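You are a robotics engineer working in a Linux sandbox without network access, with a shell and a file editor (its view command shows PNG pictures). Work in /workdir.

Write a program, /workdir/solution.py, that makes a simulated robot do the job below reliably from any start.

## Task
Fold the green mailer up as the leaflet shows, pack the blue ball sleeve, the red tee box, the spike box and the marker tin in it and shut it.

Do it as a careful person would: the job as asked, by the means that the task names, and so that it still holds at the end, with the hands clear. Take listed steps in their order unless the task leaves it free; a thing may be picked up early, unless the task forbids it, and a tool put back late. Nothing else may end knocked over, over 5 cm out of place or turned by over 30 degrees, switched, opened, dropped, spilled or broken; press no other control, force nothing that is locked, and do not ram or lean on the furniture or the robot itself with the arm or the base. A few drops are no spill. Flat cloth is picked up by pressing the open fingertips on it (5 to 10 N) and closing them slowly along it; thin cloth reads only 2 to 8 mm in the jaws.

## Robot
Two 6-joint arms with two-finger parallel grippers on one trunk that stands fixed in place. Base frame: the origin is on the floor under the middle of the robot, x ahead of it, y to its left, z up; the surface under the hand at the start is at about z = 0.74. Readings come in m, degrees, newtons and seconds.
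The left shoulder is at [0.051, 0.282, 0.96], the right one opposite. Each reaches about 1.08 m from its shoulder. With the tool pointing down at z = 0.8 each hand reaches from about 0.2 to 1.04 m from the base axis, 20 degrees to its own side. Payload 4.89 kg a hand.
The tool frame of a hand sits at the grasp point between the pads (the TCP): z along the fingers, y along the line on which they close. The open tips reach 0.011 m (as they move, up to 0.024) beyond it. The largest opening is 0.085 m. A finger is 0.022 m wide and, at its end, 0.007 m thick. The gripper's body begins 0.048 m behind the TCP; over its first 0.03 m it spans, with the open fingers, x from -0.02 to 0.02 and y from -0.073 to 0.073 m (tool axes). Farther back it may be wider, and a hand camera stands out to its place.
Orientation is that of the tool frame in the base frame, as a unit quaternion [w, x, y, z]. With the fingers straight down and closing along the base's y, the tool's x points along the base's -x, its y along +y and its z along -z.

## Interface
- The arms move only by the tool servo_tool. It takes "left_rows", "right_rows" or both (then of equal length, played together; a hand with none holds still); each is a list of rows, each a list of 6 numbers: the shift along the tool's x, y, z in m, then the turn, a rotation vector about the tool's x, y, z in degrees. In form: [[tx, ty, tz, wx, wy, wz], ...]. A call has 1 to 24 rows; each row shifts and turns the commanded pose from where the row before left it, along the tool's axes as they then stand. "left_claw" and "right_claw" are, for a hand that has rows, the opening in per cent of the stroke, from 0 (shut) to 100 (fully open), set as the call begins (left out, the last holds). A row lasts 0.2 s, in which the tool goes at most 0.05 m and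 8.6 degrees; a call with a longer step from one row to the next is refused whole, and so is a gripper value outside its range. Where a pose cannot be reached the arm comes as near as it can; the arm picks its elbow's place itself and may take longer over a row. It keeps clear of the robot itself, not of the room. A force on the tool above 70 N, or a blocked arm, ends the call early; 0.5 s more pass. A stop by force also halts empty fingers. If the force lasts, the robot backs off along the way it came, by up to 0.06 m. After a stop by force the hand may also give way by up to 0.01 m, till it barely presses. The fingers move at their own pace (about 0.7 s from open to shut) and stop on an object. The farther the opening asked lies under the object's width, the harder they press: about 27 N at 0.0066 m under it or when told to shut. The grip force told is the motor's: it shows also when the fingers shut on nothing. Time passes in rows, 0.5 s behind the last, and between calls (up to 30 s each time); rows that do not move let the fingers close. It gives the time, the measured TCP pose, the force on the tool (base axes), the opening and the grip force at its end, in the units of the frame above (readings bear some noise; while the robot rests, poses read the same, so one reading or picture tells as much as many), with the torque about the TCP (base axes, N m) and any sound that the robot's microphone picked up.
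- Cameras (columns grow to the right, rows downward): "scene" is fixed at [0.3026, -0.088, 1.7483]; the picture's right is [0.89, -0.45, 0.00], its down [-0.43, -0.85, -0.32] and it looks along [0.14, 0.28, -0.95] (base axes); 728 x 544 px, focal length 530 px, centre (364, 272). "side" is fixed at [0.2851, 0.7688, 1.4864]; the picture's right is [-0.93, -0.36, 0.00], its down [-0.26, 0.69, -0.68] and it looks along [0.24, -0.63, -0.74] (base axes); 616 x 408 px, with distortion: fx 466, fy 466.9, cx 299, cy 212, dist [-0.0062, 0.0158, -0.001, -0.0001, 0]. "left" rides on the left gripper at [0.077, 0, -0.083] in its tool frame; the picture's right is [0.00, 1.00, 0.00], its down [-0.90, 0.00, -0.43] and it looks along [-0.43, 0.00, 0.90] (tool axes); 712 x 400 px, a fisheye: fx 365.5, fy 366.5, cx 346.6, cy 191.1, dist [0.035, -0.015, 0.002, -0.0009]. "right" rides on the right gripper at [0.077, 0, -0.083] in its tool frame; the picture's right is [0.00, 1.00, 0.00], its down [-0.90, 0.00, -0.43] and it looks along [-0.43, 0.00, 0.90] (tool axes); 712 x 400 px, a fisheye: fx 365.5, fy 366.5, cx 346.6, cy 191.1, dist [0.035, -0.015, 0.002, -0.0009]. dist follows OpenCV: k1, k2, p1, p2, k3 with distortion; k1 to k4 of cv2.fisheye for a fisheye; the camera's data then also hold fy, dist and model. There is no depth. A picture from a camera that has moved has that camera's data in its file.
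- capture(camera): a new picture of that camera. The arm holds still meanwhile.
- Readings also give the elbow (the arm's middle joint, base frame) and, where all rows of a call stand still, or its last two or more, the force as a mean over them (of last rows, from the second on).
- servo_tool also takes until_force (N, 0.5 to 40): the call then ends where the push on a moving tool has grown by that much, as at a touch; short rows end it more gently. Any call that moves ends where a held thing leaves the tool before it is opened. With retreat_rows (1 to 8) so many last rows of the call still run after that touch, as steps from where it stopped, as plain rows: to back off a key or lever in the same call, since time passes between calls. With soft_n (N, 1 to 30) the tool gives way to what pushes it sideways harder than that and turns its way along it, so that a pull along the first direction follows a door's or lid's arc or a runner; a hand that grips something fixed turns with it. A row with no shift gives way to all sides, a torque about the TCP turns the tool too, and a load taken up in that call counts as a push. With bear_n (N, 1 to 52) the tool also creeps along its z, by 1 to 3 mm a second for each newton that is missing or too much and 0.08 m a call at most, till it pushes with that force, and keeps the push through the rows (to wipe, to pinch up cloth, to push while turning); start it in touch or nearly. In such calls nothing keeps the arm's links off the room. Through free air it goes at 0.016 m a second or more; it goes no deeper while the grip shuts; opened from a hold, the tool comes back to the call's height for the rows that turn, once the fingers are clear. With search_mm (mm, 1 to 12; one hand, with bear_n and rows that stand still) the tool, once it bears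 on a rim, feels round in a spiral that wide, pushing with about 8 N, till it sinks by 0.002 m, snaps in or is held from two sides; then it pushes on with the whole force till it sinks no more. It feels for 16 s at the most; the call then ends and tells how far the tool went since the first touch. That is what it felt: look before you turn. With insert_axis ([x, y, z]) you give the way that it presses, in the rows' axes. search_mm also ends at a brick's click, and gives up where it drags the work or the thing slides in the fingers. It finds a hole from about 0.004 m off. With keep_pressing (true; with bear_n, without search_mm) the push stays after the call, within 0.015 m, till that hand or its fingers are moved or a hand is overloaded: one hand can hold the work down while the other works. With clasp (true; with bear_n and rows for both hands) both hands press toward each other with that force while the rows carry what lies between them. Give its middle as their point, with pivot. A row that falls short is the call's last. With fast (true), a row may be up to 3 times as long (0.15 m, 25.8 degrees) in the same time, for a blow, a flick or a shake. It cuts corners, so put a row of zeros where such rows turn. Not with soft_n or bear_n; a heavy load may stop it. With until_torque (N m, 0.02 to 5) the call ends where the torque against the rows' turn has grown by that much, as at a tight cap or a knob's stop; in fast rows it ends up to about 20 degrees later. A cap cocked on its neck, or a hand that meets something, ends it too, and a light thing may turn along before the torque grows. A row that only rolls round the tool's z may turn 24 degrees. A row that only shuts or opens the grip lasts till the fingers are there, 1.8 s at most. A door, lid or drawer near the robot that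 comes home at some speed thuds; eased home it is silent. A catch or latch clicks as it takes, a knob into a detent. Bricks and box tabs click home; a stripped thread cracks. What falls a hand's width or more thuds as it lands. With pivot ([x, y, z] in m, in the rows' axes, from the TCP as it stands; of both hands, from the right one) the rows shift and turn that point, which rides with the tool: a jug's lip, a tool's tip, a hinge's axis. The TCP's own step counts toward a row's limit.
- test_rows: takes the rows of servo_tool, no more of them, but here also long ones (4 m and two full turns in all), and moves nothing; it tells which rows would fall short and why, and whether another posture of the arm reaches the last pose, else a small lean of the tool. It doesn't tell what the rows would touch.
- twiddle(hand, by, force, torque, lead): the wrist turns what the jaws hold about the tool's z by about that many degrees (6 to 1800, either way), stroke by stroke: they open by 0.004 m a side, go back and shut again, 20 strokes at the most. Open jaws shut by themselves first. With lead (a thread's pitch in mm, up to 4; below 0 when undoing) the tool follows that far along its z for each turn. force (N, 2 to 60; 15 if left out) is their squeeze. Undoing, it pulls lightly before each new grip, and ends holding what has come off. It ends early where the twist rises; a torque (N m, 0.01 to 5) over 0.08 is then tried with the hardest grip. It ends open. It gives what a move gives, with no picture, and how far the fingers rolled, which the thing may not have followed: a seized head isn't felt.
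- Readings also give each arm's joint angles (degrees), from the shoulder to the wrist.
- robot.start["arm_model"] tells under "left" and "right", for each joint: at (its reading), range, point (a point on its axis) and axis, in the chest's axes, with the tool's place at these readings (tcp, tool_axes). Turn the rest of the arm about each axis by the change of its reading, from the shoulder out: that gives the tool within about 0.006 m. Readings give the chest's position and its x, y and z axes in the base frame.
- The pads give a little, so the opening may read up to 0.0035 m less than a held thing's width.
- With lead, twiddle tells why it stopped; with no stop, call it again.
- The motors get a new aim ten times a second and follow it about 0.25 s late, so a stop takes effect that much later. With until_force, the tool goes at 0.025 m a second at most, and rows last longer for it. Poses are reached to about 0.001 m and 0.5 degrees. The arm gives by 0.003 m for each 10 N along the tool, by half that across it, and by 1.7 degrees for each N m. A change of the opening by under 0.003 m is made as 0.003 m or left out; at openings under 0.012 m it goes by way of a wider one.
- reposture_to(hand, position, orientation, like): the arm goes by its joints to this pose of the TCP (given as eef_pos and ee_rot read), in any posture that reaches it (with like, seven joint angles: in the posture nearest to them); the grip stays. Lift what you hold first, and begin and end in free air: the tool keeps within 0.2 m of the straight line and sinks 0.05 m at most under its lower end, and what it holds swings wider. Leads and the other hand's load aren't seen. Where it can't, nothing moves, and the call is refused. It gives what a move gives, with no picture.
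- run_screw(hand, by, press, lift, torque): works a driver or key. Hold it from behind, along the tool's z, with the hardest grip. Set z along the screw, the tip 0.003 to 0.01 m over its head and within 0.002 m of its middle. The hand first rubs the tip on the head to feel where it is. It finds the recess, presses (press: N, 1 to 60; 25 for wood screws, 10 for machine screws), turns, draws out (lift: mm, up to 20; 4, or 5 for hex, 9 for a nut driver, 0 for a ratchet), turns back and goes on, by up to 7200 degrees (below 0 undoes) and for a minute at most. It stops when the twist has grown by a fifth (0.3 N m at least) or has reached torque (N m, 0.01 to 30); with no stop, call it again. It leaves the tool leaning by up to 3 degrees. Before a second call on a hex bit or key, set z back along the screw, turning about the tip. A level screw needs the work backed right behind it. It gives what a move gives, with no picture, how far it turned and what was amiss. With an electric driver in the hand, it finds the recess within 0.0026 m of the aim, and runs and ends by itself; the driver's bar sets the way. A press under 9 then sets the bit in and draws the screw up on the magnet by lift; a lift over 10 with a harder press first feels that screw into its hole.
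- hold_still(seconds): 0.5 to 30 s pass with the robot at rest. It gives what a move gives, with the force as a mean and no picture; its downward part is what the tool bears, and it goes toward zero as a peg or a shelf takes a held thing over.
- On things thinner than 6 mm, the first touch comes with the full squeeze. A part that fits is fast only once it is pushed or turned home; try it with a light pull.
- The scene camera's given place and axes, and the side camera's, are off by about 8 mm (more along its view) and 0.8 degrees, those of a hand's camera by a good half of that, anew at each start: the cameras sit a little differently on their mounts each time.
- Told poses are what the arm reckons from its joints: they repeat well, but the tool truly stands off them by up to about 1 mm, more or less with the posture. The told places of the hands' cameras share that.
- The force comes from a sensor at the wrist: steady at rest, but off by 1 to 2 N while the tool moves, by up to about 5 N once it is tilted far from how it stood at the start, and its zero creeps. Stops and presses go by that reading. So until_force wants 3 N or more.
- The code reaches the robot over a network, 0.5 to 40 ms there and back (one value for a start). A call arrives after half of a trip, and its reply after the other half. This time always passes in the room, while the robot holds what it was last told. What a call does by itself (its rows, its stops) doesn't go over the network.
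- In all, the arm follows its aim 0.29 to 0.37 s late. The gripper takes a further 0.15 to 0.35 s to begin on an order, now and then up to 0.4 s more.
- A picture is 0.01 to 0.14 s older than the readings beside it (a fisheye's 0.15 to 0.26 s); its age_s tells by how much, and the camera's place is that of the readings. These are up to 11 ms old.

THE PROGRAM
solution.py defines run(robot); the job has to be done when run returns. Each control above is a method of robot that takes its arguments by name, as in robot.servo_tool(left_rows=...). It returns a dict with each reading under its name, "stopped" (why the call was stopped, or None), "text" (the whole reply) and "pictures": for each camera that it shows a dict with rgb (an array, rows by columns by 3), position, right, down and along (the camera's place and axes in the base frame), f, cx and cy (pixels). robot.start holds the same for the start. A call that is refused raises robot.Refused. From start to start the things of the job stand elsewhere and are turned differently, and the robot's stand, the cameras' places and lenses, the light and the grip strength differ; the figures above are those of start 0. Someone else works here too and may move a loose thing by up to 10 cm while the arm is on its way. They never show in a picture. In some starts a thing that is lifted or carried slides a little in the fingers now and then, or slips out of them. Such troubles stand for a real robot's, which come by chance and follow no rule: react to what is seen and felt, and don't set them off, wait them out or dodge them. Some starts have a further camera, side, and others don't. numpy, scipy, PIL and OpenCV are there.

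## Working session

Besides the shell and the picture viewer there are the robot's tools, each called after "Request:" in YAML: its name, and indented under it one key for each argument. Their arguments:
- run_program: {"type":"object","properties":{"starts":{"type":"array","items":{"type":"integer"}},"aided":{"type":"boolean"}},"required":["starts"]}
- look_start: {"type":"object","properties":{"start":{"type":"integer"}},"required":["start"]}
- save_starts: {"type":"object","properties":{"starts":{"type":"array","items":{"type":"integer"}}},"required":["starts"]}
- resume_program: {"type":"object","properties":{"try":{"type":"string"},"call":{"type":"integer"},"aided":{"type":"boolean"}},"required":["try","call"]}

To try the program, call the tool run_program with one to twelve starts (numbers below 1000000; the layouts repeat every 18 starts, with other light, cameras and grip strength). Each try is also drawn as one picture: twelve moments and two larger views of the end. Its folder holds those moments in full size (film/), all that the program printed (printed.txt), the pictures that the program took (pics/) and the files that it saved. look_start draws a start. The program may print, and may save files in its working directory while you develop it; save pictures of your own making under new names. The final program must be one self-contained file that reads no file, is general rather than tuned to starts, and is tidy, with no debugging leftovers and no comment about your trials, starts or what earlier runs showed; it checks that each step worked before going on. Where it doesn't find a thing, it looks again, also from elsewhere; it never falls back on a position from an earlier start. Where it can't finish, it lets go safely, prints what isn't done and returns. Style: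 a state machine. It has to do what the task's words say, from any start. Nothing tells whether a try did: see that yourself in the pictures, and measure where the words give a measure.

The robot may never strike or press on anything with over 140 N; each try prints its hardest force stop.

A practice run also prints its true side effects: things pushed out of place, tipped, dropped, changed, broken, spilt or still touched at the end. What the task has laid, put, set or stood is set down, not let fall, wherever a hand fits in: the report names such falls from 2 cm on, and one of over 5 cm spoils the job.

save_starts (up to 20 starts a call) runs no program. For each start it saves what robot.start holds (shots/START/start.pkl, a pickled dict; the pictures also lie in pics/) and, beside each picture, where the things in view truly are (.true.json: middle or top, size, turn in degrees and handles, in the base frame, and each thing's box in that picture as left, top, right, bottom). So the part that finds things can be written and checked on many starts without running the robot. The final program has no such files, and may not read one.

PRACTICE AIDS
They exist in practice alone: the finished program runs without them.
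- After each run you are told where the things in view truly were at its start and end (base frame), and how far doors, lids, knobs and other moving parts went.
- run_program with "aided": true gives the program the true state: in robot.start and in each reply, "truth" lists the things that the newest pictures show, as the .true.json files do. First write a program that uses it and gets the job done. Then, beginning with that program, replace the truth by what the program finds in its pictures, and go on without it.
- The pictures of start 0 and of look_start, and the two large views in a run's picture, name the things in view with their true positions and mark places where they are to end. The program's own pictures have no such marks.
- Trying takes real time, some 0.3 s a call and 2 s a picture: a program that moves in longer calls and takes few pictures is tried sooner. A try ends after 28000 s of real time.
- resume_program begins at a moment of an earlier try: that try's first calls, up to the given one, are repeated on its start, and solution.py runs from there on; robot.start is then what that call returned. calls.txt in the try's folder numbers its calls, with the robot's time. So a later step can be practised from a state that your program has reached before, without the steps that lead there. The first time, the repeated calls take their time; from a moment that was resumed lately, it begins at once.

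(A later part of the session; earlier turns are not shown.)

```bash
cd /workdir; ls runs | tail -30; wc -l src/*; cat src/p8*.py
```

```text
069_start141
069_start143
069_start146
069_start147
069_start149
069_start150
070_start198
070_start199
070_start201
070_start207
070_start208
070_start212
071_start198
072_start198
073_start198
074_start118
074_start146
074_start198
075_start200
075_start202
075_start203
075_start204
075_start205
075_start206
075_start209
075_start210
075_start211
075_start213
075_start214
075_start215
   93 src/p0_head.py
  111 src/p1_model.py
   64 src/p2_arms.py
  221 src/p3_vision.py
  174 src/p4_prizes.py
  146 src/p5_hands.py
  553 src/p6_steps.py
   87 src/p7_plan.py
  300 src/p8_job.py
 1749 total
# ------------------------------------------------------------------ the job

ASIDE = tip_at((480, 0, 330), attitude(0, 30, 0), FULL_OPENING)
OVERHEAD = tip_at((140, 0, 190), attitude(-80, 8, 0), FULL_OPENING)
CAMERAS = ("scene", "left", "right")
PRIZES = (SLEEVE, SPIKES, TIN, TEES)
WELL_SEEN, SURE_MATCH = 0.55, 0.93


class Job(Folder):
    """Adds what takes eyes: finding things, choosing where to work, picking, and getting out of trouble."""

    def __init__(self, robot):
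        super().__init__(robot)
        self.mounts, self.places, self.made, self.roomy, self.cramped = {}, {}, set(), set(), Counter()
        self.mailer, self.table, self.board, self.carried = Mailer(450, 35, -90), None, None, None

    def views(self, cameras=CAMERAS):
        self.wait(0.5)
        tools = self.tools()
        for side in HAND:
            free = not self.holds[side] and np.linalg.norm(self.force(side)) < 4
            if free and np.linalg.norm((tools[side] - self.aims[side])[:3, 3]) > 2:
                self.aims[side] = tools[side]
        return [View(camera, self.robot.capture(camera=camera)["pictures"][camera], tools, self.mounts)
                for camera in cameras]

    def views_from(self, frame, tool):
        """Pictures with both hands at that pose of a frame on the table."""
        self.follow({side: [frame @ mirrored(side, tool)] for side in HAND}, dict.fromkeys(HAND, FULL_OPENING))
        return self.views()

    def survey(self):
        """Find the flat blank, true the cameras up on it, and chart what else is on the table."""
        self.mounts.clear()
        aside = self.views_from(on_table(450, 35, -90), ASIDE)
        mailer, seen, _ = fit_mailer(aside[:1], search_mailer(aside[0], Mailer(0, 0, 0), range(0, 360, 10)))
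        self.require(seen > WELL_SEEN, "the mailer is not to be seen")
        self.frame = on_table(np.clip(mailer.x, 440, 650), mailer.y, -90)
        views = aside + self.views_from(self.frame, WATCH) + self.views_from(self.frame, OVERHEAD)
        mailer, _, _ = fit_mailer([view for view in views if view.camera != "scene"], mailer, reaches=(50, 30, 14))
        self.mailer, seen, _ = fit_mailer(views, mailer, cameras=CAMERAS, reaches=(30, 14, 8, 4, 3, 3))
        self.require(seen > 0.7, "the pictures of the mailer do not agree")
        self.frame = self.mailer.frame
        self.chart(aside[0])

    def outside(self, prize):
        u, v, _ = apply(inverse(self.frame), (prize.x, prize.y, 0))
        return abs(u) > HALF_WIDTH or abs(v) > HALF_DEPTH

    def chart(self, view):
        found = [find_thing([view], replace(prize, x=600, y=0), 500) for prize in PRIZES if prize.name not in self.made]
        found = [prize for prize, match in found if match > SURE_MATCH and self.outside(prize)]
        if self.board is None:
            self.require(found, "no prize is to be seen")
            x, y = np.median([(prize.x, prize.y) for prize in found], axis=0)
            self.board, _ = find_thing([view], replace(BOARD, x=x, y=y), 120)
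        self.places = {prize.name: find_thing([view], prize, 12, self.board)[0] for prize in found}
        self.table = Table(view, self.mailer, [self.board, *self.places.values()])

    def latched(self, hand):
        return self.fold(f"{hand} outer") > 82 and self.fold(f"{hand} rim") + self.fold(f"{hand} inner") > 160

    def loose_folds(self):
        """The folds that have been bent and that no latched wall fixes."""
        latched = [hand for hand in HAND.values() if self.latched(hand)]
        fixed = {"tilt", *latched, *(("front", "back") if latched else ())}
        return [name for name in self.mailer.folds if name.endswith("wing") or name.split()[0] not in fixed]

    def sight(self, views, mailer, doubted):
        """The mailer as the views show it, starting from a guess in which the doubted folds may be far off."""
        doubts = {**dict.fromkeys(self.loose_folds(), 3), **dict.fromkeys(doubted, 12)}
        if "grip" in self.holds.values():
            doubts.update(x=0.01, y=0.01, yaw=0.01)
        mailer, _, _ = fit_mailer(views, mailer, doubts, reaches=(14, 8))
        return fit_mailer(views, scan_folds(views, mailer, doubted), doubts)[:2]

    def look(self, expected=None):
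        """Bring the mailer's place and folds up to date; `expected` are the folds that should have changed."""
        expected = expected or {}
        guess = replace(self.mailer, folds={**self.mailer.folds, **expected})
        views = self.views()
        mailer, seen = self.sight(views, guess, expected)
        if seen < WELL_SEEN:
            other = search_mailer(views[0], guess, range(-40, 41, 8))
            mailer, seen = max((mailer, seen), self.sight(views, other, expected), key=lambda pair: pair[1])
        self.require(seen > 0.3, "the mailer is not to be seen")
        self.mailer, self.frame = mailer, mailer.frame
        self.require(np.hypot(mailer.x - guess.x, mailer.y - guess.y) < 25, "the mailer has been moved")

    def ways_to_carry(self):
        if self.fold("front") > 75:
            return [methodcall("slide", side) for side in HAND if side == RIGHT or TEES.name not in self.made]
        flat = all(abs(self.fold(name)) < 10 for name in ("tilt", "back", "front"))
        return [methodcall("cage", corner) for corner in (-1, 1) if flat]

    def make_room(self, state):
        """Slide the mailer to where the arms have room for this state and the next, unless they have it already."""
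        if state in self.roomy or self.table is None:
            return
        group = [state] if self.cramped[state] else FIRST_FOLDS if state in FIRST_FOLDS else LATER_STEPS
        group = [name for name in group if not STATES[name].done(self, name)]
        actions = [STATES[name].action for name in group]
        far_hands = HAND if "raise the back wall" in group else [LEFT]
        works = {hand: Rehearsal(actions, self.mailer.folds, hand) for hand in far_hands}
        for reluctance in (100, 400, 900):
            plans = [(np.inf, self.far_hand, None, None)]
            for carry in self.ways_to_carry():
                carrying = Rehearsal([lambda hands: carry(hands, None)], self.mailer.folds)
                for hand, work in works.items():
                    there, here, goal = best_place(self.table, self.mailer, work, carrying, 30 * self.cramped[state])
                    handicap = 300 if hand == RIGHT else 0
                    plans += [(here + handicap - reluctance, hand, None, None), (there + handicap, hand, carry, goal)]
            _, self.far_hand, carry, goal = min(plans, key=lambda plan: plan[0])
            if carry is None:
                break
            carry(self, goal)
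        self.roomy = set(group)

    def over(self, prize, height):
        """The pose for gripping the prize, with the fingertips at that height."""
        u, v, _ = apply(inverse(self.frame), (prize.x, prize.y, 0))
        camera = prize.yaw - self.mailer.yaw + PLACES[prize.name][1]
        camera = -90 if prize.is_round else wrapped(camera + 45, 180) - 45
        return tip_at((u, v, height), attitude(camera), grip_width(prize))

    def seek(self, prize):
        """Look for the prize all over the table, with the hands out of the way."""
        self.leave({side: [self.raised(side, 130)] for side in HAND})
        self.chart(self.views_from(on_table(450, 35, -90), ASIDE)[0])
        self.leave({side: [WATCH] for side in HAND})

    def shows(self, prize):
        """Whether the right hand's camera sees the prize at its place in the box."""
        _, camera, (u, v, floor) = PLACES[prize.name]
        self.go(RIGHT, [tip_at((u, -22, TRAVEL), attitude(camera), grip_width(prize))])
        x, y, _ = apply(self.frame, (u, v, 0))
        return coverage(self.views(["right"])[0], replace(prize, x=x, y=y, yaw=self.mailer.yaw, base=floor)) > 0.22

    def pick(self, prize):
        """Grip the prize where the pictures from right above it show it, and lift it."""
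        last, width = self.places[prize.name], grip_width(prize)
        self.go(RIGHT, [self.raised(RIGHT, TRAVEL), past_lid(self.raised(RIGHT, TRAVEL)),
                        past_lid(self.over(last, TRAVEL))], width + 18)
        for _ in range(3):
            last = self.places.pop(prize.name)
            self.go(RIGHT, [self.over(last, TRAVEL)])
            prize, match = find_thing(self.views(("scene", "right")), last, 115, self.board)
            self.require(match > SURE_MATCH, f"the {prize.name} is no longer there")
            self.places[prize.name] = prize
            if np.hypot(prize.x - last.x, prize.y - last.y) < 10:
                break
        top = prize.base + prize.height
        grip = self.over(prize, top - PLACES[prize.name][0])
        self.go(RIGHT, [self.over(prize, top + 25)])
        self.require(not self.go(RIGHT, [grip], step=10, until_force=6), f"the fingers land on the {prize.name}")
        self.grip(RIGHT, grip, width - 1, width - 8)
        self.carried = self.aims[RIGHT]
        self.go(RIGHT, [shifted(grip, dz=30), self.over(prize, TRAVEL)], step=40)

    def put(self, prize):
        super().put(prize)
        self.carried = None

    def pack(self, prize):
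        if prize.name not in self.places:
            self.seek(prize)
        if prize.name in self.places:
            super().pack(prize)
        else:
            self.require(self.shows(prize), f"the {prize.name} is not to be seen")

    def as_far_as_possible(self, side, tool, opening=None):
        with suppress(OutOfReach):
            self.go(side, [tool], opening)

    def let_go(self):
        """Put back what the hand carries, free both hands and take them out beside the mailer."""
        if self.carried is not None and self.holds[RIGHT]:
            origin = inverse(self.frame) @ self.carried
            here, there = self.raised(RIGHT, TRAVEL), shifted(origin, dz=TRAVEL - origin[2, 3] + 20)
            self.go(RIGHT, [here, past_lid(here), past_lid(there), there], step=40)
            self.go(RIGHT, [shifted(origin, dz=-4)], step=10, until_force=4)
        self.carried = None
        for side in sorted(HAND, key=lambda side: self.holds[side] in SPOTS):
            if self.holds[side] == "grip" or 1.5 < self.opening(side) < 20:
                self.release(side, min(self.opening(side) + 22, FULL_OPENING))
            self.holds[side] = None
            if self.tip(side)[0] < 170 or self.tip(side)[2] < 150:
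                self.as_far_as_possible(side, self.aim(side) @ pose(position=(0, 0, -45)))
                self.as_far_as_possible(side, self.raised(side, 280 if self.tip(side)[0] < 170 else 150))
                self.as_far_as_possible(side, shifted(self.aim(side), max(0, 205 - self.tip(side)[0])))
            self.as_far_as_possible(side, WATCH, FULL_OPENING)

    def recover(self, state):
        """After a failed step: get clear and see how things stand."""
        self.made.discard(state)
        self.roomy.clear()
        if self.table is None:
            return
        doubted = {name: self.fold(name) for name in STATES[state].folds}
        for action in (self.let_go, self.let_go, lambda: self.look(doubted)):
            try:
                action()
            except Failed as trouble:
                print(f"while recovering: {trouble}")


def methodcall(name, *first):
    return lambda hands, *more: getattr(hands, name)(*first, *more)


@dataclass
class State:
    """An action, the folds that it bends, and the test that its result stands.

    With `once` the action has to have run to its end; `again` names the state to repeat when it fails.
    """
    action: object
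    folds: tuple = ()
    test: object = None
    once: bool = False
    again: str = ""

    def done(self, job, name):
        return (name in job.made or not self.once) and (self.test is None or self.test(job))


def bent(**least):
    return lambda job: all(job.fold(name.replace("_", " ")) > angle for name, angle in least.items())


def wall_states(side):
    hand = HAND[side]
    outer, rim, inner = folds = f"{hand} outer", f"{hand} rim", f"{hand} inner"
    lift, crease, latch = (f"{verb} the {hand} wall" for verb in ("lift", "crease", "latch"))

    def creased(job):
        return job.fold(outer) > 25 and job.fold(rim) + job.fold(inner) > 55

    return {lift: State(methodcall("lift_wall", side), folds, lambda job: sum(map(job.fold, folds)) > 8),
            crease: State(methodcall("crease_wall", side), folds, creased, once=True),
            latch: State(methodcall("latch_wall", side), folds, methodcall("latched", hand), again=crease)}


STATES = {
    "survey": State(methodcall("survey"), once=True),
    "crease the back": State(methodcall("crease_back"), ("tilt", "back", "front"),
                             lambda job: job.fold("tilt") + job.fold("back") > 12 and job.fold("front") > 15),
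    "raise the front wall": State(methodcall("raise_front"), ("tilt", "back", "front"), bent(front=45), once=True),
    "raise the back wall": State(methodcall("raise_back"), ("tilt", "back", "lid", "tuck"), bent(back=45), once=True),
    **{f"fold the {hand} {wall} ear": State(methodcall("fold_ear", side, wall), (f"{hand} {wall} ear",),
                                            bent(**{f"{hand} {wall} ear": 60}))
       for side, hand in HAND.items() for wall in ("back", "front")},
    "square the walls": State(methodcall("square_walls"), ("front", "back"), once=True),
    **wall_states(RIGHT),
    **wall_states(LEFT),
    "open the lid": State(methodcall("open_lid"), ("lid", "tuck"),
                          lambda job: job.fold("lid") < -10 or TEES.name in job.made and not 15 < job.fold("lid") < 78),
    SLEEVE.name: State(methodcall("pack", SLEEVE), once=True),
    "push the sleeve back": State(methodcall("push_sleeve"), once=True),
    SPIKES.name: State(methodcall("pack", SPIKES), once=True),
    "push the spike box aside": State(methodcall("push_spikes"), once=True),
    TIN.name: State(methodcall("pack", TIN), once=True),
    TEES.name: State(methodcall("pack", TEES), once=True),
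    **{f"fold the {hand} wing": State(methodcall("fold_wing", side), (f"{hand} wing",), bent(**{f"{hand} wing": 75}))
       for side, hand in reversed(HAND.items())},
    "shut the lid": State(methodcall("shut_lid"), ("lid", "tuck"), bent(lid=78)),
    "seat the lid": State(methodcall("seat_lid"), ("lid",), bent(lid=84), once=True),
}
FIRST_FOLDS, LATER_STEPS = list(STATES)[1:4], list(STATES)[4:]
ATTEMPTS = 6


def work(job):
    """The state machine: the next state is always the first one whose result does not stand."""
    attempts = dict.fromkeys(STATES, 0)
    while waiting := [name for name, state in STATES.items() if not state.done(job, name)]:
        name = waiting[0]
        attempts[name] += 1
        if attempts[name] > ATTEMPTS:
            job.recover(name)
            print("Not done:", "; ".join(waiting))
            return
        try:
            job.make_room(name)
            STATES[name].action(job)
            job.made.add(name)
            job.require(STATES[name].done(job, name), "it did not hold")
        except Failed as trouble:
            print(f"{name}: {trouble}")
            job.cramped[name] += isinstance(trouble, OutOfReach)
            job.recover(name)
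            if not STATES[name].done(job, name):
                job.made.discard(STATES[name].again)
    print("The mailer is folded, packed and shut.")


def run(robot):
    work(Job(robot))
```

```bash
cd /workdir; cat src/p6*.py
```

```text
# ------------------------------------------------------------------ poses on the mailer

DOWN = attitude(0)
SKIM = 1.0  # the height of a fingertip that clears the table and still meets the edge of flat card
TRAVEL = 118  # the height of the fingertips at which a carried prize clears the walls
WATCH = tip_at((205, -15, 180), attitude(0, 26, 0), FULL_OPENING)

# Where a hand holds the mailer down: (u, v), attitude, opening, force.
SPOTS = {"back wall": ((20, 94), attitude(0, 22, 40), 0, 22),
         "flap": ((195, 0), attitude(0, 10, 0), FULL_OPENING, 23),
         "inside": ((40, -1), attitude(-45, 12, -45), 0, 20)}

# The hand's lean, the way it leans and its camera's side, by the angle of the flap that it pushes.
EAR_HAND = {"back": [(-38, 40, 15, 0), (-15, 40, 0, 0), (10, 36, -10, -15), (35, 30, -30, -35),
                     (60, 24, -50, -60), (90, 20, -60, -80), (160, 20, -65, -90)],
            "front": [(-38, 10, 0, -45), (90, 12, 0, -60), (160, 20, 25, -90)]}
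WING_HAND = [(-12, 35, 55, 0), (20, 32, 40, -5), (45, 28, 25, -15), (70, 25, 5, -30),
             (95, 25, -15, -40), (120, 30, -30, -45), (140, 40, -35, -45), (165, 50, -40, -45)]

# prize: (how deep it is gripped, the camera's side, where it is set down: u, v, z).
# The sleeve is set down in the middle, where the gripper clears the walls, and pushed back from there.
PLACES = {SLEEVE.name: (18, 0, (0, -3, CARD)), SPIKES.name: (19, -90, (-14, -19, CARD)),
          TIN.name: (15, -90, (26, -21, CARD)), TEES.name: (15, 0, (-34, -20, CARD + SPIKES.height))}


def grip_width(prize):
    return prize.length if PLACES[prize.name][1] else prize.width


def past_lid(tool):
    """The pose moved out to where a carried prize clears the open lid's wing."""
    return shifted(tool, max(0, 240 - tool[0, 3]))


def edge_pose(hinge, azimuth, point, lean=0.0):
    """Shut fingers outside a flap, with their inner bottom edge at (outward, up) from its hinge."""
    place = hinge + point[0] * heading(azimuth)
    return tip_at((*place, point[1]), attitude(azimuth, lean, azimuth), at=(-TIP_X, 0))


def flap_pose(folds, name, point, gap, lean, toward, camera):
    """Shut fingers whose tip stands `gap` off a flap's outer face, at that point of the flat blank."""
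    frame, rotation = panel_frames(folds)[name], attitude(camera, lean, toward)
    return tip_at(apply(frame, (*point, -CARD / 2 - gap - tip_support(rotation, frame[:3, 2]))), rotation)


def in_notch(corner, gap, height):
    """Shut fingers in the notch between a flat side wall and the ear behind (1) or before (-1) it."""
    return tip_at((149 + TIP_X + gap, corner * (57.5 + TIP_Y + gap), height), DOWN)


def rolled(angle):
    """A turn of the tool about its closing line that leans the wrist toward the camera's side."""
    return pose(turn((0, 1, 0), -angle))


def end_grip(u, azimuth, lengths, angles, depth=6.0):
    """Fingers astride the last panel of a chain that starts at the back crease."""
    (out, up), slope = along_chain(lengths, angles, sum(lengths) - depth)
    return pose(attitude(0, 90 - slope, azimuth), (u, HALF_DEPTH + out * np.sign(azimuth), up))


def tuck_grip(u, back, lid, tuck, depth=5.0):
    return end_grip(u, 90, (BACK, LID, TUCK), (back, lid, tuck), depth)


def on_inner_wall(outer, rim, inner, along, gap=0.0):
    """(u, z) of a point that stands `gap` off the inner side wall's outer face."""
    point, _ = along_chain((OUTER, RIM, INNER), (outer, rim, inner), OUTER + RIM + along, CARD / 2 + gap)
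    return point + (HALF_WIDTH, 0)


def astride(inner_tip, lean, opening):
    """Open fingers across a side wall, with the inner one's pad at (u, z)."""
    u, z = inner_tip + opening / 2 * heading(-lean)
    return tip_at((u, 0, z), attitude(-90, lean, 0), opening)


# ------------------------------------------------------------------ the folding and packing

class Folder(Hands):
    """The steps of the job. Creases spring back, so each flap is bent well past its place and kept there."""

    far_hand = LEFT

    def fold(self, name):
        return self.mailer.folds.get(name, 0.0)

    def look(self, expected=None):
        raise NotImplementedError

    def leave(self, paths):
        """Leave by these paths for the places beside the mailer from which the hands' cameras see it."""
        self.holds.update(dict.fromkeys(paths))
        self.move(paths)
        with suppress(OutOfReach):
            self.move({side: [WATCH] for side in paths}, dict.fromkeys(paths, FULL_OPENING))

    def carry(self, goal):
        """Move both hands, and the mailer that they hold, to the goal's place."""
        shifts = [blend(self.frame, goal.frame, k / 4) @ inverse(self.frame) for k in range(1, 5)]
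        self.mailer, self.frame = replace(goal, folds=self.mailer.folds), goal.frame
        self.follow({side: [shift @ aim for shift in shifts] for side, aim in self.aims.items()}, {}, step=9)

    def hover(self, spot, height):
        place, rotation, opening, _ = SPOTS[spot]
        return tip_at((*place, height), rotation, opening)

    def lift_off(self, side):
        """Stop holding the mailer down; the fingers may move only once they are off the card."""
        if self.holds[side] in SPOTS:
            self.holds[side] = None
            self.go(side, [self.raised(side, 30) @ pose(position=(0, 0, -15))])

    def hold(self, side, spot, by=()):
        """Hold the mailer down at that spot, unless the hand does so already."""
        if self.holds[side] != spot:
            place, rotation, opening, force = SPOTS[spot]
            self.lift_off(side)
            self.go(side, [self.raised(side, 60), *by, self.hover(spot, 100)], opening)
            self.press(side, (*place, CARD), rotation, opening, force)
            self.holds[side] = spot
            crease = self.fold("tilt") + self.fold("back")
            self.mailer.folds.update({"tilt": 0, "back": 0, "tilt" if spot == "back wall" else "back": crease})

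    def nick(self, side, hinge, azimuth, length):
        """Lift a flap that lies flat by its cut edge, till its crease takes a set.

        The open fingers press against the edge and raise it a little. One keeps it there while the
        other steps down and takes over, so that the edge cannot slip off under the tips.
        """
        opening = 58
        spacing, little = opening / 2 + TIP_Y, np.degrees(12 / length)

        def at(out, up, yaw=0, roll=0):
            rotation = turn((0, 0, 1), yaw) @ turn((*heading(azimuth), 0), roll) @ attitude(azimuth, -2, azimuth)
            place = hinge + (out + spacing * abs(heading(yaw)[1])) * heading(azimuth)
            return tip_at((*place, up + spacing * heading(roll)[1]), rotation, opening, at=(-TIP_X, 0))

        def pushing():
            return (self.force(side) - idle)[:2] @ heading(azimuth)

        def lifted(angle, yaw=2.2, roll=-5.5):
            radius = length - 2.4 - 1.2 * min(angle / little, 1)
            return at(*((reach + 2.4 - length, SKIM) + radius * heading(angle)), yaw, roll)

        self.go(side, [at(length + 10, 30), at(length + 10, 7)], opening)
        self.settle(side, at(length + 7, SKIM), (4, 2, 1, 0))
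        idle, reach = self.force(side), length - 0.5
        self.go(side, [at(reach, SKIM)], step=3)
        for _ in range(5):
            if pushing() > 7:
                break
            reach -= min(2.5, (9 - pushing()) / 3.5)
            self.go(side, [at(reach, SKIM)])
        self.require(pushing() > 5, "the fingers find no edge")
        self.go(side, sweep(lifted, [(0, 0, 0), (little, 0, 0)], 3))
        self.go(side, sweep(lifted, [(little, 0, 0), (little, -2.2, 0), (little, -2.2, -5.5)], 3))
        self.go(side, sweep(lifted, [(little, -2.2, -5.5), (little, 0, -5.5), (little, 2.2, -5.5)], 3)
                + sweep(lifted, [little, 25], 6))
        self.require(pushing() > 2, "the edge slips off the fingers")
        out, up = (length + 17) * heading(53)
        self.go(side, sweep(lifted, [25, 58], 10) + [at(out, up), at(length + 14, up)])

    def scoop(self, side, u, azimuth, length, keys, roll=0.0):
        """Raise the edge of panels that hang on the back crease with the far one of the open fingers."""
        opening, way = 64, np.sign(azimuth)

        def under(angle, lean, depth):
            (out, up), _ = along_chain([length], [angle], off=CARD / 2)
            return tip_at((u, HALF_DEPTH + way * out, up), attitude(0, lean, azimuth), opening,
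                          at=(0, -way * opening / 2)) @ pose(position=(0, 0, depth)) @ rolled(roll)

        beside = shifted(under(*keys[0]), dv=10 * way)
        self.go(side, [shifted(beside, dz=80), beside, under(*keys[0])], opening)
        self.go(side, sweep(under, keys, 5))

    def cage(self, corner, goal):
        """Slide the flat blank between two fingers that stand in opposite notches of its outline."""
        def fingers(*stations):
            return {side: [in_notch(side * corner, gap, z) for gap, z in stations] for side in HAND}

        self.move(fingers((7, 80)), dict.fromkeys(HAND, 0))
        self.look()
        self.move(fingers((7, 80), (7, 7)))
        for side, (notch,) in fingers((7, SKIM)).items():
            self.settle(side, notch, (3, 1.5, 0.5))
        self.move(fingers((1.2, SKIM + 0.5)))
        self.carry(goal)
        self.move(fingers((7, SKIM + 1), (7, 80)))
        self.look()

    def slide(self, side, goal):
        """Slide the mailer by its front wall. Till the back wall stands, the floor can rock about its crease."""
        rocking = ("tilt", "back") if self.fold("back") < 45 else ()
        self.leave({each: [self.raised(each, 100)] for each in HAND})
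        self.look({name: self.fold(name) for name in rocking})
        wall = end_grip(25, -90, (2 * HALF_DEPTH, FRONT), (self.fold("tilt"), 90), 7)
        self.go(side, [shifted(wall, 120, -20, 80), shifted(wall, dz=80), wall], 38)
        self.grip(side, wall, CARD)
        self.carry(goal)
        self.release(side, 30)
        self.leave({side: [shifted(wall, dz=80), shifted(wall, 120, -20, 80)]})
        self.look({name: self.fold(name) for name in rocking})

    def crease_back(self):
        """Bend the back crease from the front, where little force is needed, and stand the front wall up."""
        def grip(tilt, front):
            return end_grip(25, -90, (2 * HALF_DEPTH, FRONT), (tilt, front), 7)

        hinge, length = (15, HALF_DEPTH), 2 * HALF_DEPTH + FRONT
        self.move({RIGHT: [self.hover("back wall", 100)], LEFT: [edge_pose(hinge, -90, (length + 10, 70))]},
                  dict.fromkeys(HAND, 0))
        self.hold(RIGHT, "back wall")
        self.look()
        if self.fold("tilt") < 9:
            self.nick(LEFT, hinge, -90, length)
        self.scoop(LEFT, 25, -90, length, [(8, 10, 12), (25, 20, 20), (66, 20, 27)])
        self.grip(LEFT, grip(70, 0), CARD)
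        self.wait(2)
        self.go(LEFT, sweep(grip, [(70, 0), (34, 56)], 6))
        self.holds[RIGHT] = None
        self.go(RIGHT, [shifted(self.aim(RIGHT), 30, 10, 40), shifted(self.aim(RIGHT), 110, -20, 130)])
        self.go(LEFT, sweep(grip, [(34, 56), (0, 90)], 5))
        self.hold(RIGHT, "flap")
        self.release(LEFT, 64)
        self.leave({LEFT: [shifted(self.aim(LEFT), dv=-22), shifted(self.aim(LEFT), 0, -22, 70)]})
        self.look({"tilt": 0, "back": 26, "front": 42})

    def raise_front(self):
        def by_edge(angle, drop):
            return edge_pose(hinge, -90, along_chain([FRONT], [angle], off=CARD / 2)[0] - (0, drop))

        def by_face(angle, along, lean=0):
            return edge_pose(hinge, -90, along_chain([FRONT], [angle], along, CARD / 2)[0], lean)

        hinge = (-25, -HALF_DEPTH)
        self.hold(RIGHT, "flap")
        self.go(LEFT, [edge_pose(hinge, -90, (74, 100)), edge_pose(hinge, -90, (70, 14))]
                + sweep(by_edge, [(25, 16), (90, 14)], 5), 0)
        self.go(LEFT, sweep(by_face, [(90, 51), (125, 52), (157, 53)], 6))
        self.wait(9)
        path = sweep(by_face, [(157, 53, 0), (80, 56, 5)], 6)
        self.go(LEFT, path)
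        self.leave({LEFT: [shifted(path[-1], 0, -10, 80)]})
        self.look({"front": 90, "left front ear": -28, "right front ear": -28})
        self.require(self.fold("front") > 75, "the front wall springs back")

    def raise_back(self):
        """Swing the back wall over by the tuck flap, and press it down with the other hand."""
        def tuck(back, lid, flap, depth=5):
            return tuck_grip(10, back, lid, flap, depth) @ rolled(roll)

        def on_wall(angle, gap):
            (out, up), _ = along_chain([BACK], [angle], 52, CARD / 2 + gap)
            return tip_at((55, HALF_DEPTH + out, up), attitude(0, 15, 0), at=(-TIP_X, TIP_Y))

        side, roll = self.far_hand, 20 if self.far_hand == RIGHT else 0
        self.hold(-side, "flap")
        if self.holds[side]:
            self.leave({side: [self.raised(side, 100)]})
        start = np.clip(self.fold("back") - 7, 10, 70)
        self.scoop(side, 10, 90, BACK + LID + TUCK, [(start, 10, 14), ((start + 84) / 2, 10, 17), (84, 4, 29)], roll)
        self.grip(side, tuck(88, 1, 1), CARD)
        self.go(side, sweep(tuck, [(88, 1, 1), (105, 6, -16), (138, 6, -39)], 4))
        above = shifted(on_wall(135, 0), dz=70)
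        self.lift_off(-side)
        self.go(-side, [self.hover("flap", 120), above, on_wall(135, 8)], 0)
        self.move({-side: sweep(on_wall, [(135, 8), (156, 0)], 5),
                   side: sweep(tuck, [(138, 6, -39), (149, -26, -33)], 5)})
        self.wait(9)
        self.move({-side: sweep(on_wall, [(156, 0), (135, 8)], 3) + [above],
                   side: sweep(tuck, [(149, -26, -33), (135, 3, -33)], 3)})
        self.hold(-side, "flap", [self.hover("flap", 120)])
        self.go(side, sweep(tuck, [(135, 3, -33), (92, 8, 12), (92, 0, -2)], 4))
        self.release(side, 50)
        self.leave({side: [tuck(92, 0, -2, -40), shifted(tuck(92, 0, -2, -40), 180)]})
        self.look({"back": 88, "lid": 0, "left back ear": -12, "right back ear": -12})
        self.require(self.fold("back") > 72, "the back wall springs back")

    def turn_flap(self, side, at, start, entry, leave):
        """Sweep a flap round its crease from outside, keep it overbent, and let it come back."""
        before = shifted(at(start, 10), *entry)
        self.go(side, [shifted(before, 20, 0, 60), before, at(start, 10)], 0)
        self.go(side, sweep(at, [(start, 0), (159, 0)], 16))
        self.wait(8)
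        path = sweep(at, [(159, 0), (88, 6)], 5)
        self.go(side, path + [shifted(path[-1], *leave)])
        self.leave({side: [self.raised(side, 120)]})

    def fold_ear(self, side, wall):
        def at(angle, gap):
            return flap_pose({wall: self.fold(wall), f"right {wall} ear": angle}, f"right {wall} ear",
                             (137.5, 84.5 if wall == "back" else -84.5), gap, *lookup(EAR_HAND[wall], angle))

        if self.holds[side]:
            self.leave({side: [self.raised(side, 100)]})
        self.hold(-side, "flap")
        self.turn_flap(side, at, -34 if wall == "back" else -44, (30, 0, 25), (35, 0, 0))
        self.look({f"{HAND[side]} {wall} ear": 91})

    def square_walls(self):
        """Push the front and back walls upright again after the ears have eased them outward."""
        def at(*points):
            return [tip_at(point, DOWN) for point in points]

        def behind(u, angle):
            out, up = 212 * heading(angle)
            return tip_at((u, HALF_DEPTH + TIP_Y + out, up), attitude(0, 20, 0))

        start = self.fold("back") + 0.7 * self.fold("lid") - 12
        self.hold(LEFT, "flap")
        self.go(RIGHT, at((20, -102, 110), (20, -102, 52)), 0)
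        self.go(RIGHT, at((20, -62.5, 52)), step=8, rest=1)
        self.go(RIGHT, at((20, -95, 52), (20, -100, 110)) + [behind(205, 115), behind(205, start), behind(60, start)])
        self.go(RIGHT, sweep(behind, [(60, start), (60, 98)], 10), rest=2)
        self.go(RIGHT, [behind(60, 85), behind(60, 70), behind(205, 70)])
        self.leave({RIGHT: [self.aim(RIGHT)], LEFT: [self.hover("flap", 100)]})
        self.look({"front": 90, "back": 88})
        self.require(min(self.fold("front"), self.fold("back")) > 78, "a wall leans outward")

    def grip_wall(self):
        """Hold the box by its latched right wall."""
        if self.holds[RIGHT] != "grip":
            wall = tip_at((97.3, 0, 35), attitude(-90), 9)
            self.go(RIGHT, [shifted(wall, dz=70), wall], 32)
            self.grip(RIGHT, wall, 9.6)

    def hold_for_wall(self, side):
        if side == LEFT:
            self.grip_wall()
        else:
            above = self.hover("inside", 110)
            self.hold(LEFT, "inside", [shifted(above, 160, -45), shifted(above, 0, -35)])

    def lift_wall(self, side):
        hinge = (HALF_WIDTH + OUTER + RIM, 0)
        self.hold_for_wall(side)
        self.go(side, [edge_pose(hinge, 0, (INNER + 10, 110))])
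        self.look()
        self.nick(side, hinge, 0, INNER)
        self.go(side, [edge_pose(hinge, 0, (INNER + 14, 110))], 0)
        self.look({f"{HAND[side]} inner": 18})

    def crease_wall(self, side):
        """Bend the three creases of a side wall one by one."""
        def pushing(outer, rim, inner, along, gap, drop, lean):
            u, z = on_inner_wall(outer, rim, inner, along, gap)
            return edge_pose((0, -8), 0, (u, max(z - drop, 2.5)), lean)

        hand = HAND[side]
        self.hold_for_wall(side)
        self.go(side, [edge_pose((0, -8), 0, (254, 110)), edge_pose((0, -8), 0, (254, 30))], 0)
        self.go(side, [edge_pose((0, -8), 0, (250, 8))]
                + sweep(pushing, [(outer, 8, inner, INNER, -1, drop, 0) for outer, inner, drop in
                                  ((0, 12, 16), (0, 27, 20), (5, 44, 20), (15, 54, 20), (28, 54, 20))], 3))
        keys = [(28, 8, 54, 45.5, -1, 0, 0), (60, 8, 56, 45.5, 0, 0, 0), (92, 8, 56, 45.5, 0, 0, 0)]
        self.go(side, sweep(pushing, keys, 4), rest=10)
        self.go(side, sweep(pushing, [keys[-1], (60, 8, 36, 45.5, 0, 0, 0), (40, 8, 25, 45.5, 10, 0, 0)], 3))

        keys = [(46, 0, 30, 11, 0, 0, 25), (90, 4, 38, 11, 0, 0, 5), (91, 30, 45, 11, 0, 0, -8),
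                (91, 60, 45, 11, 0, 0, -15), (91, 80, 45, 11, 0, 0, -18)]
        self.go(side, [pushing(46, 0, 30, 11, 22, 0, 25), pushing(*keys[0])] + sweep(pushing, keys, 3))
        for _ in range(4):
            height = self.tip(side)[2]
            if height > 70.2:
                self.go(side, [shifted(self.aim(side), dz=-min(3, 1.3 * (height - 69.6)))])
        self.wait(2)
        self.go(side, sweep(pushing, [(91, 90, 45, 11, 0, 0, -18), (88, 55, 35, 11, 2, 0, -5),
                                      (60, 45, 30, 11, 8, 0, 0), (45, 40, 30, 11, 25, 0, 0)], 2))
        self.go(side, [shifted(self.raised(side, 130), 20)])
        self.look({f"{hand} outer": 48, f"{hand} rim": 47, f"{hand} inner": 35})

    def squeeze_wall(self, side):
        """Close the fingers on a side wall till its tabs have slid over the floor and stand in their slots.

        The hand rises meanwhile, so that its friction does not wedge the tabs on the floor.
        """
        def slanted(v, z, lean):
            return tip_at((97.3, v, z), attitude(-90, lean, -90), 10)

        for _ in range(3):
            for inner, height, opening in ((84.2, 10, 18), (88.7, 11, 14), (94, 15, 7)):
                self.go(side, [astride((inner, height), 0, opening)], opening, step=1.5, rest=1)
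            if self.opening(side) < 11.5:
                break
            self.release(side, self.opening(side) + 4)
        self.require(self.opening(side) < 16, f"the {HAND[side]} wall does not close")
        self.release(side, 13)
        if not self.clicks:
            self.go(side, [slanted(25, 28, 28), slanted(25, 16, 28)], step=8)
            self.go(side, [slanted(25, 5.5, 28)], step=4, rest=1)
            self.go(side, [self.aim(side)], 7, rest=3)
            self.aims[side] = self.tools()[side]
        self.release(side, 16)
        self.go(side, [self.raised(side, 30), slanted(0, 35, 0), slanted(0, 90, 0)])

    def latch_wall(self, side):
        """Fold a creased side wall together over the ears, and press it till its tabs click into the floor."""
        def folding(outer, rim, inner, lean, gap):
            return astride(on_inner_wall(outer, rim, inner, 40, gap), lean, opening)

        def closing(rim, inner, along, height):
            tip = on_inner_wall(90, rim, inner, along)
            out, up = (102.3, height) - tip
            return tip, max(0, np.degrees(np.arctan2(-up, out))), np.hypot(out, up)

        hand, self.clicks = HAND[side], 0
        self.hold_for_wall(side)
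        _, lean, opening = closing(53, 41, 40, 29)
        self.go(side, [self.raised(side, 130), folding(50, 48, 33, 50, 50), folding(50, 48, 33, 50, 12)], opening)
        self.go(side, sweep(folding, [(50, 48, 33, 50, 12), (50, 48, 33, 50, 0), (70, 50, 35, 46, 0),
                                      (90, 53, 41, lean, 0)], 3))
        for key in ((68, 47, 40, 29), (75, 55, 44, 26), (80, 64, 50, 21), (82, 73, 56, 16), (82, 82, 61, 11)):
            tip, lean, opening = closing(*key)
            self.go(side, [astride(tip, lean, opening)], opening)
        self.squeeze_wall(side)
        self.press(side, (97, 0, 70), attitude(-90), 0, 17)
        self.require(self.clicks, f"the tabs of the {hand} wall do not click home")
        self.mailer.folds.update({f"{hand} outer": 90, f"{hand} rim": 83, f"{hand} inner": 97,
                                  f"{hand} back ear": 90, f"{hand} front ear": 90, "front": 89, "back": 89})
        self.leave({each: [self.raised(each, 115)] for each in {side, LEFT}})
        self.look()

    def open_lid(self):
        """Bend the lid back out of the way, which also creases the tuck flap."""
        def tuck(lid, flap, depth=5):
            return tuck_grip(30, 89, lid, flap, depth)

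        self.grip_wall()
        seen = tuck_grip(30, self.fold("back"), self.fold("lid"), self.fold("tuck"))
        clear = seen @ pose(position=(0, 0, -65))
        self.go(LEFT, [shifted(clear, 170), clear, seen], 60)
        self.grip(LEFT, seen, CARD)
        self.go(LEFT, sweep(tuck, [(self.fold("lid"), self.fold("tuck")), (-51, 95)], 8))
        self.wait(6)
        self.go(LEFT, sweep(tuck, [(-51, 95), (-24, 52)], 4))
        self.release(LEFT, 40)
        self.release(RIGHT, 30)
        self.move({LEFT: [tuck(-24, 52, -50)], RIGHT: [shifted(self.aim(RIGHT), 0, -20, 0)]})
        self.leave({LEFT: [shifted(self.aim(LEFT), 170)], RIGHT: [self.raised(RIGHT, 110)]})
        self.look({"lid": -25, "tuck": 52})

    def pick(self, prize):
        raise NotImplementedError

    def shows(self, prize):
        raise NotImplementedError

    def put(self, prize):
        """Set the gripped prize down in the box."""
        depth, camera, (u, v, floor) = PLACES[prize.name]
        width, foot = grip_width(prize), prize.height - depth

        def at(u, v, z):
            return tip_at((u, v, z), attitude(camera), width)

        self.go(RIGHT, [past_lid(self.aim(RIGHT)), past_lid(at(u, -60, TRAVEL)), at(u, -30, TRAVEL),
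                        at(u, min(v, -4), foot + 78)], step=40)
        touched = self.go(RIGHT, [at(u, v, foot + 62), at(u, v, foot + floor - 6)], step=10, until_force=4)
        self.require(touched and self.tip(RIGHT)[2] < foot + floor + 16, f"the {prize.name} does not go down")
        self.release(RIGHT, width + 6)
        self.go(RIGHT, [self.raised(RIGHT, 70), at(u, -22, TRAVEL)])

    def come_down(self, tool):
        """Lower the shut fingers beside a prize in the box."""
        self.go(RIGHT, [shifted(tool, dz=TRAVEL - tool[2, 3]), shifted(tool, dz=95 - tool[2, 3])], 0)
        self.require(not self.go(RIGHT, [tool], step=10, until_force=6), "there is no room for the fingers")

    def push_sleeve(self):
        """Spread the fingers between the front wall and the sleeve, so that the box cannot slide along."""
        def at(opening, height=34):
            return tip_at((0, min(-49 + TIP_Y + opening / 2, -22), height), DOWN, opening)

        self.come_down(tip_at((0, -41, 34), DOWN))
        for opening in (16, 27, 38, 46):
            self.go(RIGHT, [at(opening)], opening, rest=1)
        self.release(RIGHT, 36)
        self.go(RIGHT, [at(46, TRAVEL)])
        self.look()

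    def push_spikes(self):
        def at(u, height=14):
            return tip_at((u, -19, height), attitude(-90, 3, -90))

        self.come_down(at(28))
        self.go(RIGHT, [at(-4)], step=8, rest=1)
        self.go(RIGHT, [at(12), at(12, TRAVEL)])
        self.look()

    def pack(self, prize):
        self.pick(prize)
        self.put(prize)
        self.look()
        self.require(self.shows(prize), f"the {prize.name} is not in the box")

    def fold_wing(self, side):
        def at(angle, gap):
            return flap_pose({"back": 89, "lid": -24, "right wing": angle}, "right wing", (132, 191), gap,
                             *lookup(WING_HAND, angle))

        self.leave({RIGHT: [self.raised(RIGHT, 110)]})
        grip = tuck_grip(10, 89, -24, 52, 10) @ rolled(25)
        clear = grip @ pose(position=(0, 0, -70))
        self.go(-side, [shifted(clear, 150), clear, grip], 60)
        self.grip(-side, grip, CARD)
        self.turn_flap(side, at, -8, (45, 0, 15), (55, 0, 10))
        self.release(-side, 40)
        self.leave({-side: [clear, shifted(clear, 150)]})
        self.look({f"{HAND[side]} wing": 91, "lid": -24, "tuck": 52})

    def shut_lid(self):
        """Bring the lid down with the tuck flap squeezed inward between the fingers, and ease it in."""
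        opening = 38

        def from_behind(lid, tuck, gap):
            (out, up), slope = along_chain((BACK, LID, TUCK), (89, lid, tuck), BACK + LID + 36, CARD / 2 + gap)
            corner = TIP_Y * np.clip((190 - slope) / 20, 0, 1)
            return tip_at((0, HALF_DEPTH + out, up), DOWN, opening, at=(0, opening / 2 + corner))

        def over_crease(lid, tuck, lean):
            """The pose astride the crease, and how far from it the rear finger rests on the lid."""
            crease, slope = along_chain((BACK, LID), (90, lid))
            span = opening * heading(lean) + CARD / 2 * (heading(slope + tuck - 90) - heading(slope - 90))
            on_tuck, on_lid = np.linalg.solve(-np.array([heading(slope + tuck), heading(slope)]).T, span)
            out, up = (crease + on_tuck * heading(slope + tuck) + CARD / 2 * heading(slope + tuck - 90)
                       + opening / 2 * heading(lean))
            return tip_at((0, HALF_DEPTH + out, up), attitude(0, lean, -90), opening), on_lid

        first = from_behind(-24, 52, 18)
        self.go(LEFT, [shifted(first, 190, -40, 40), shifted(first, dz=50), first], opening - 2)
        self.go(LEFT, sweep(from_behind, [(-24, 52, 18), (-24, 52, 0), (0, 95, 0)], 4))
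        keys = [(15, 112, 0), (30, 120, 0), (45, 124, 8), (57, 124, 17), (67, 123, 24)]
        self.go(LEFT, [over_crease(*keys[0])[0]], step=10)
        for pair in zip(keys, keys[1:]):
            self.go(LEFT, sweep(lambda *key: over_crease(*key)[0], pair, 3))
        along = BACK + LID - over_crease(*keys[-1])[1]
        for lid, lean, wider in ((73, 22, 41), (79, 16, 48), (85, 10, 62), (92, 8, 66)):
            (out, up), _ = along_chain((BACK, LID), (90, lid), along, CARD / 2)
            self.go(LEFT, [tip_at((0, HALF_DEPTH + out, up), attitude(0, lean, -90), wider, at=(0, -wider / 2))],
                    wider, step=3)
        self.wait(5)
        self.leave({LEFT: [self.raised(LEFT, 160)]})
        self.look({"lid": 88, "tuck": 92})

    def seat_lid(self):
        self.go(LEFT, [tip_at((0, -40, 110), DOWN), tip_at((0, -40, 80), DOWN)], 0)
        self.go(LEFT, [tip_at((0, -40, 64), DOWN)], step=3, rest=2)
        self.wait(5)
        self.leave({LEFT: [self.raised(LEFT, 130)]})
        self.look({"lid": 90, "tuck": 90})
```

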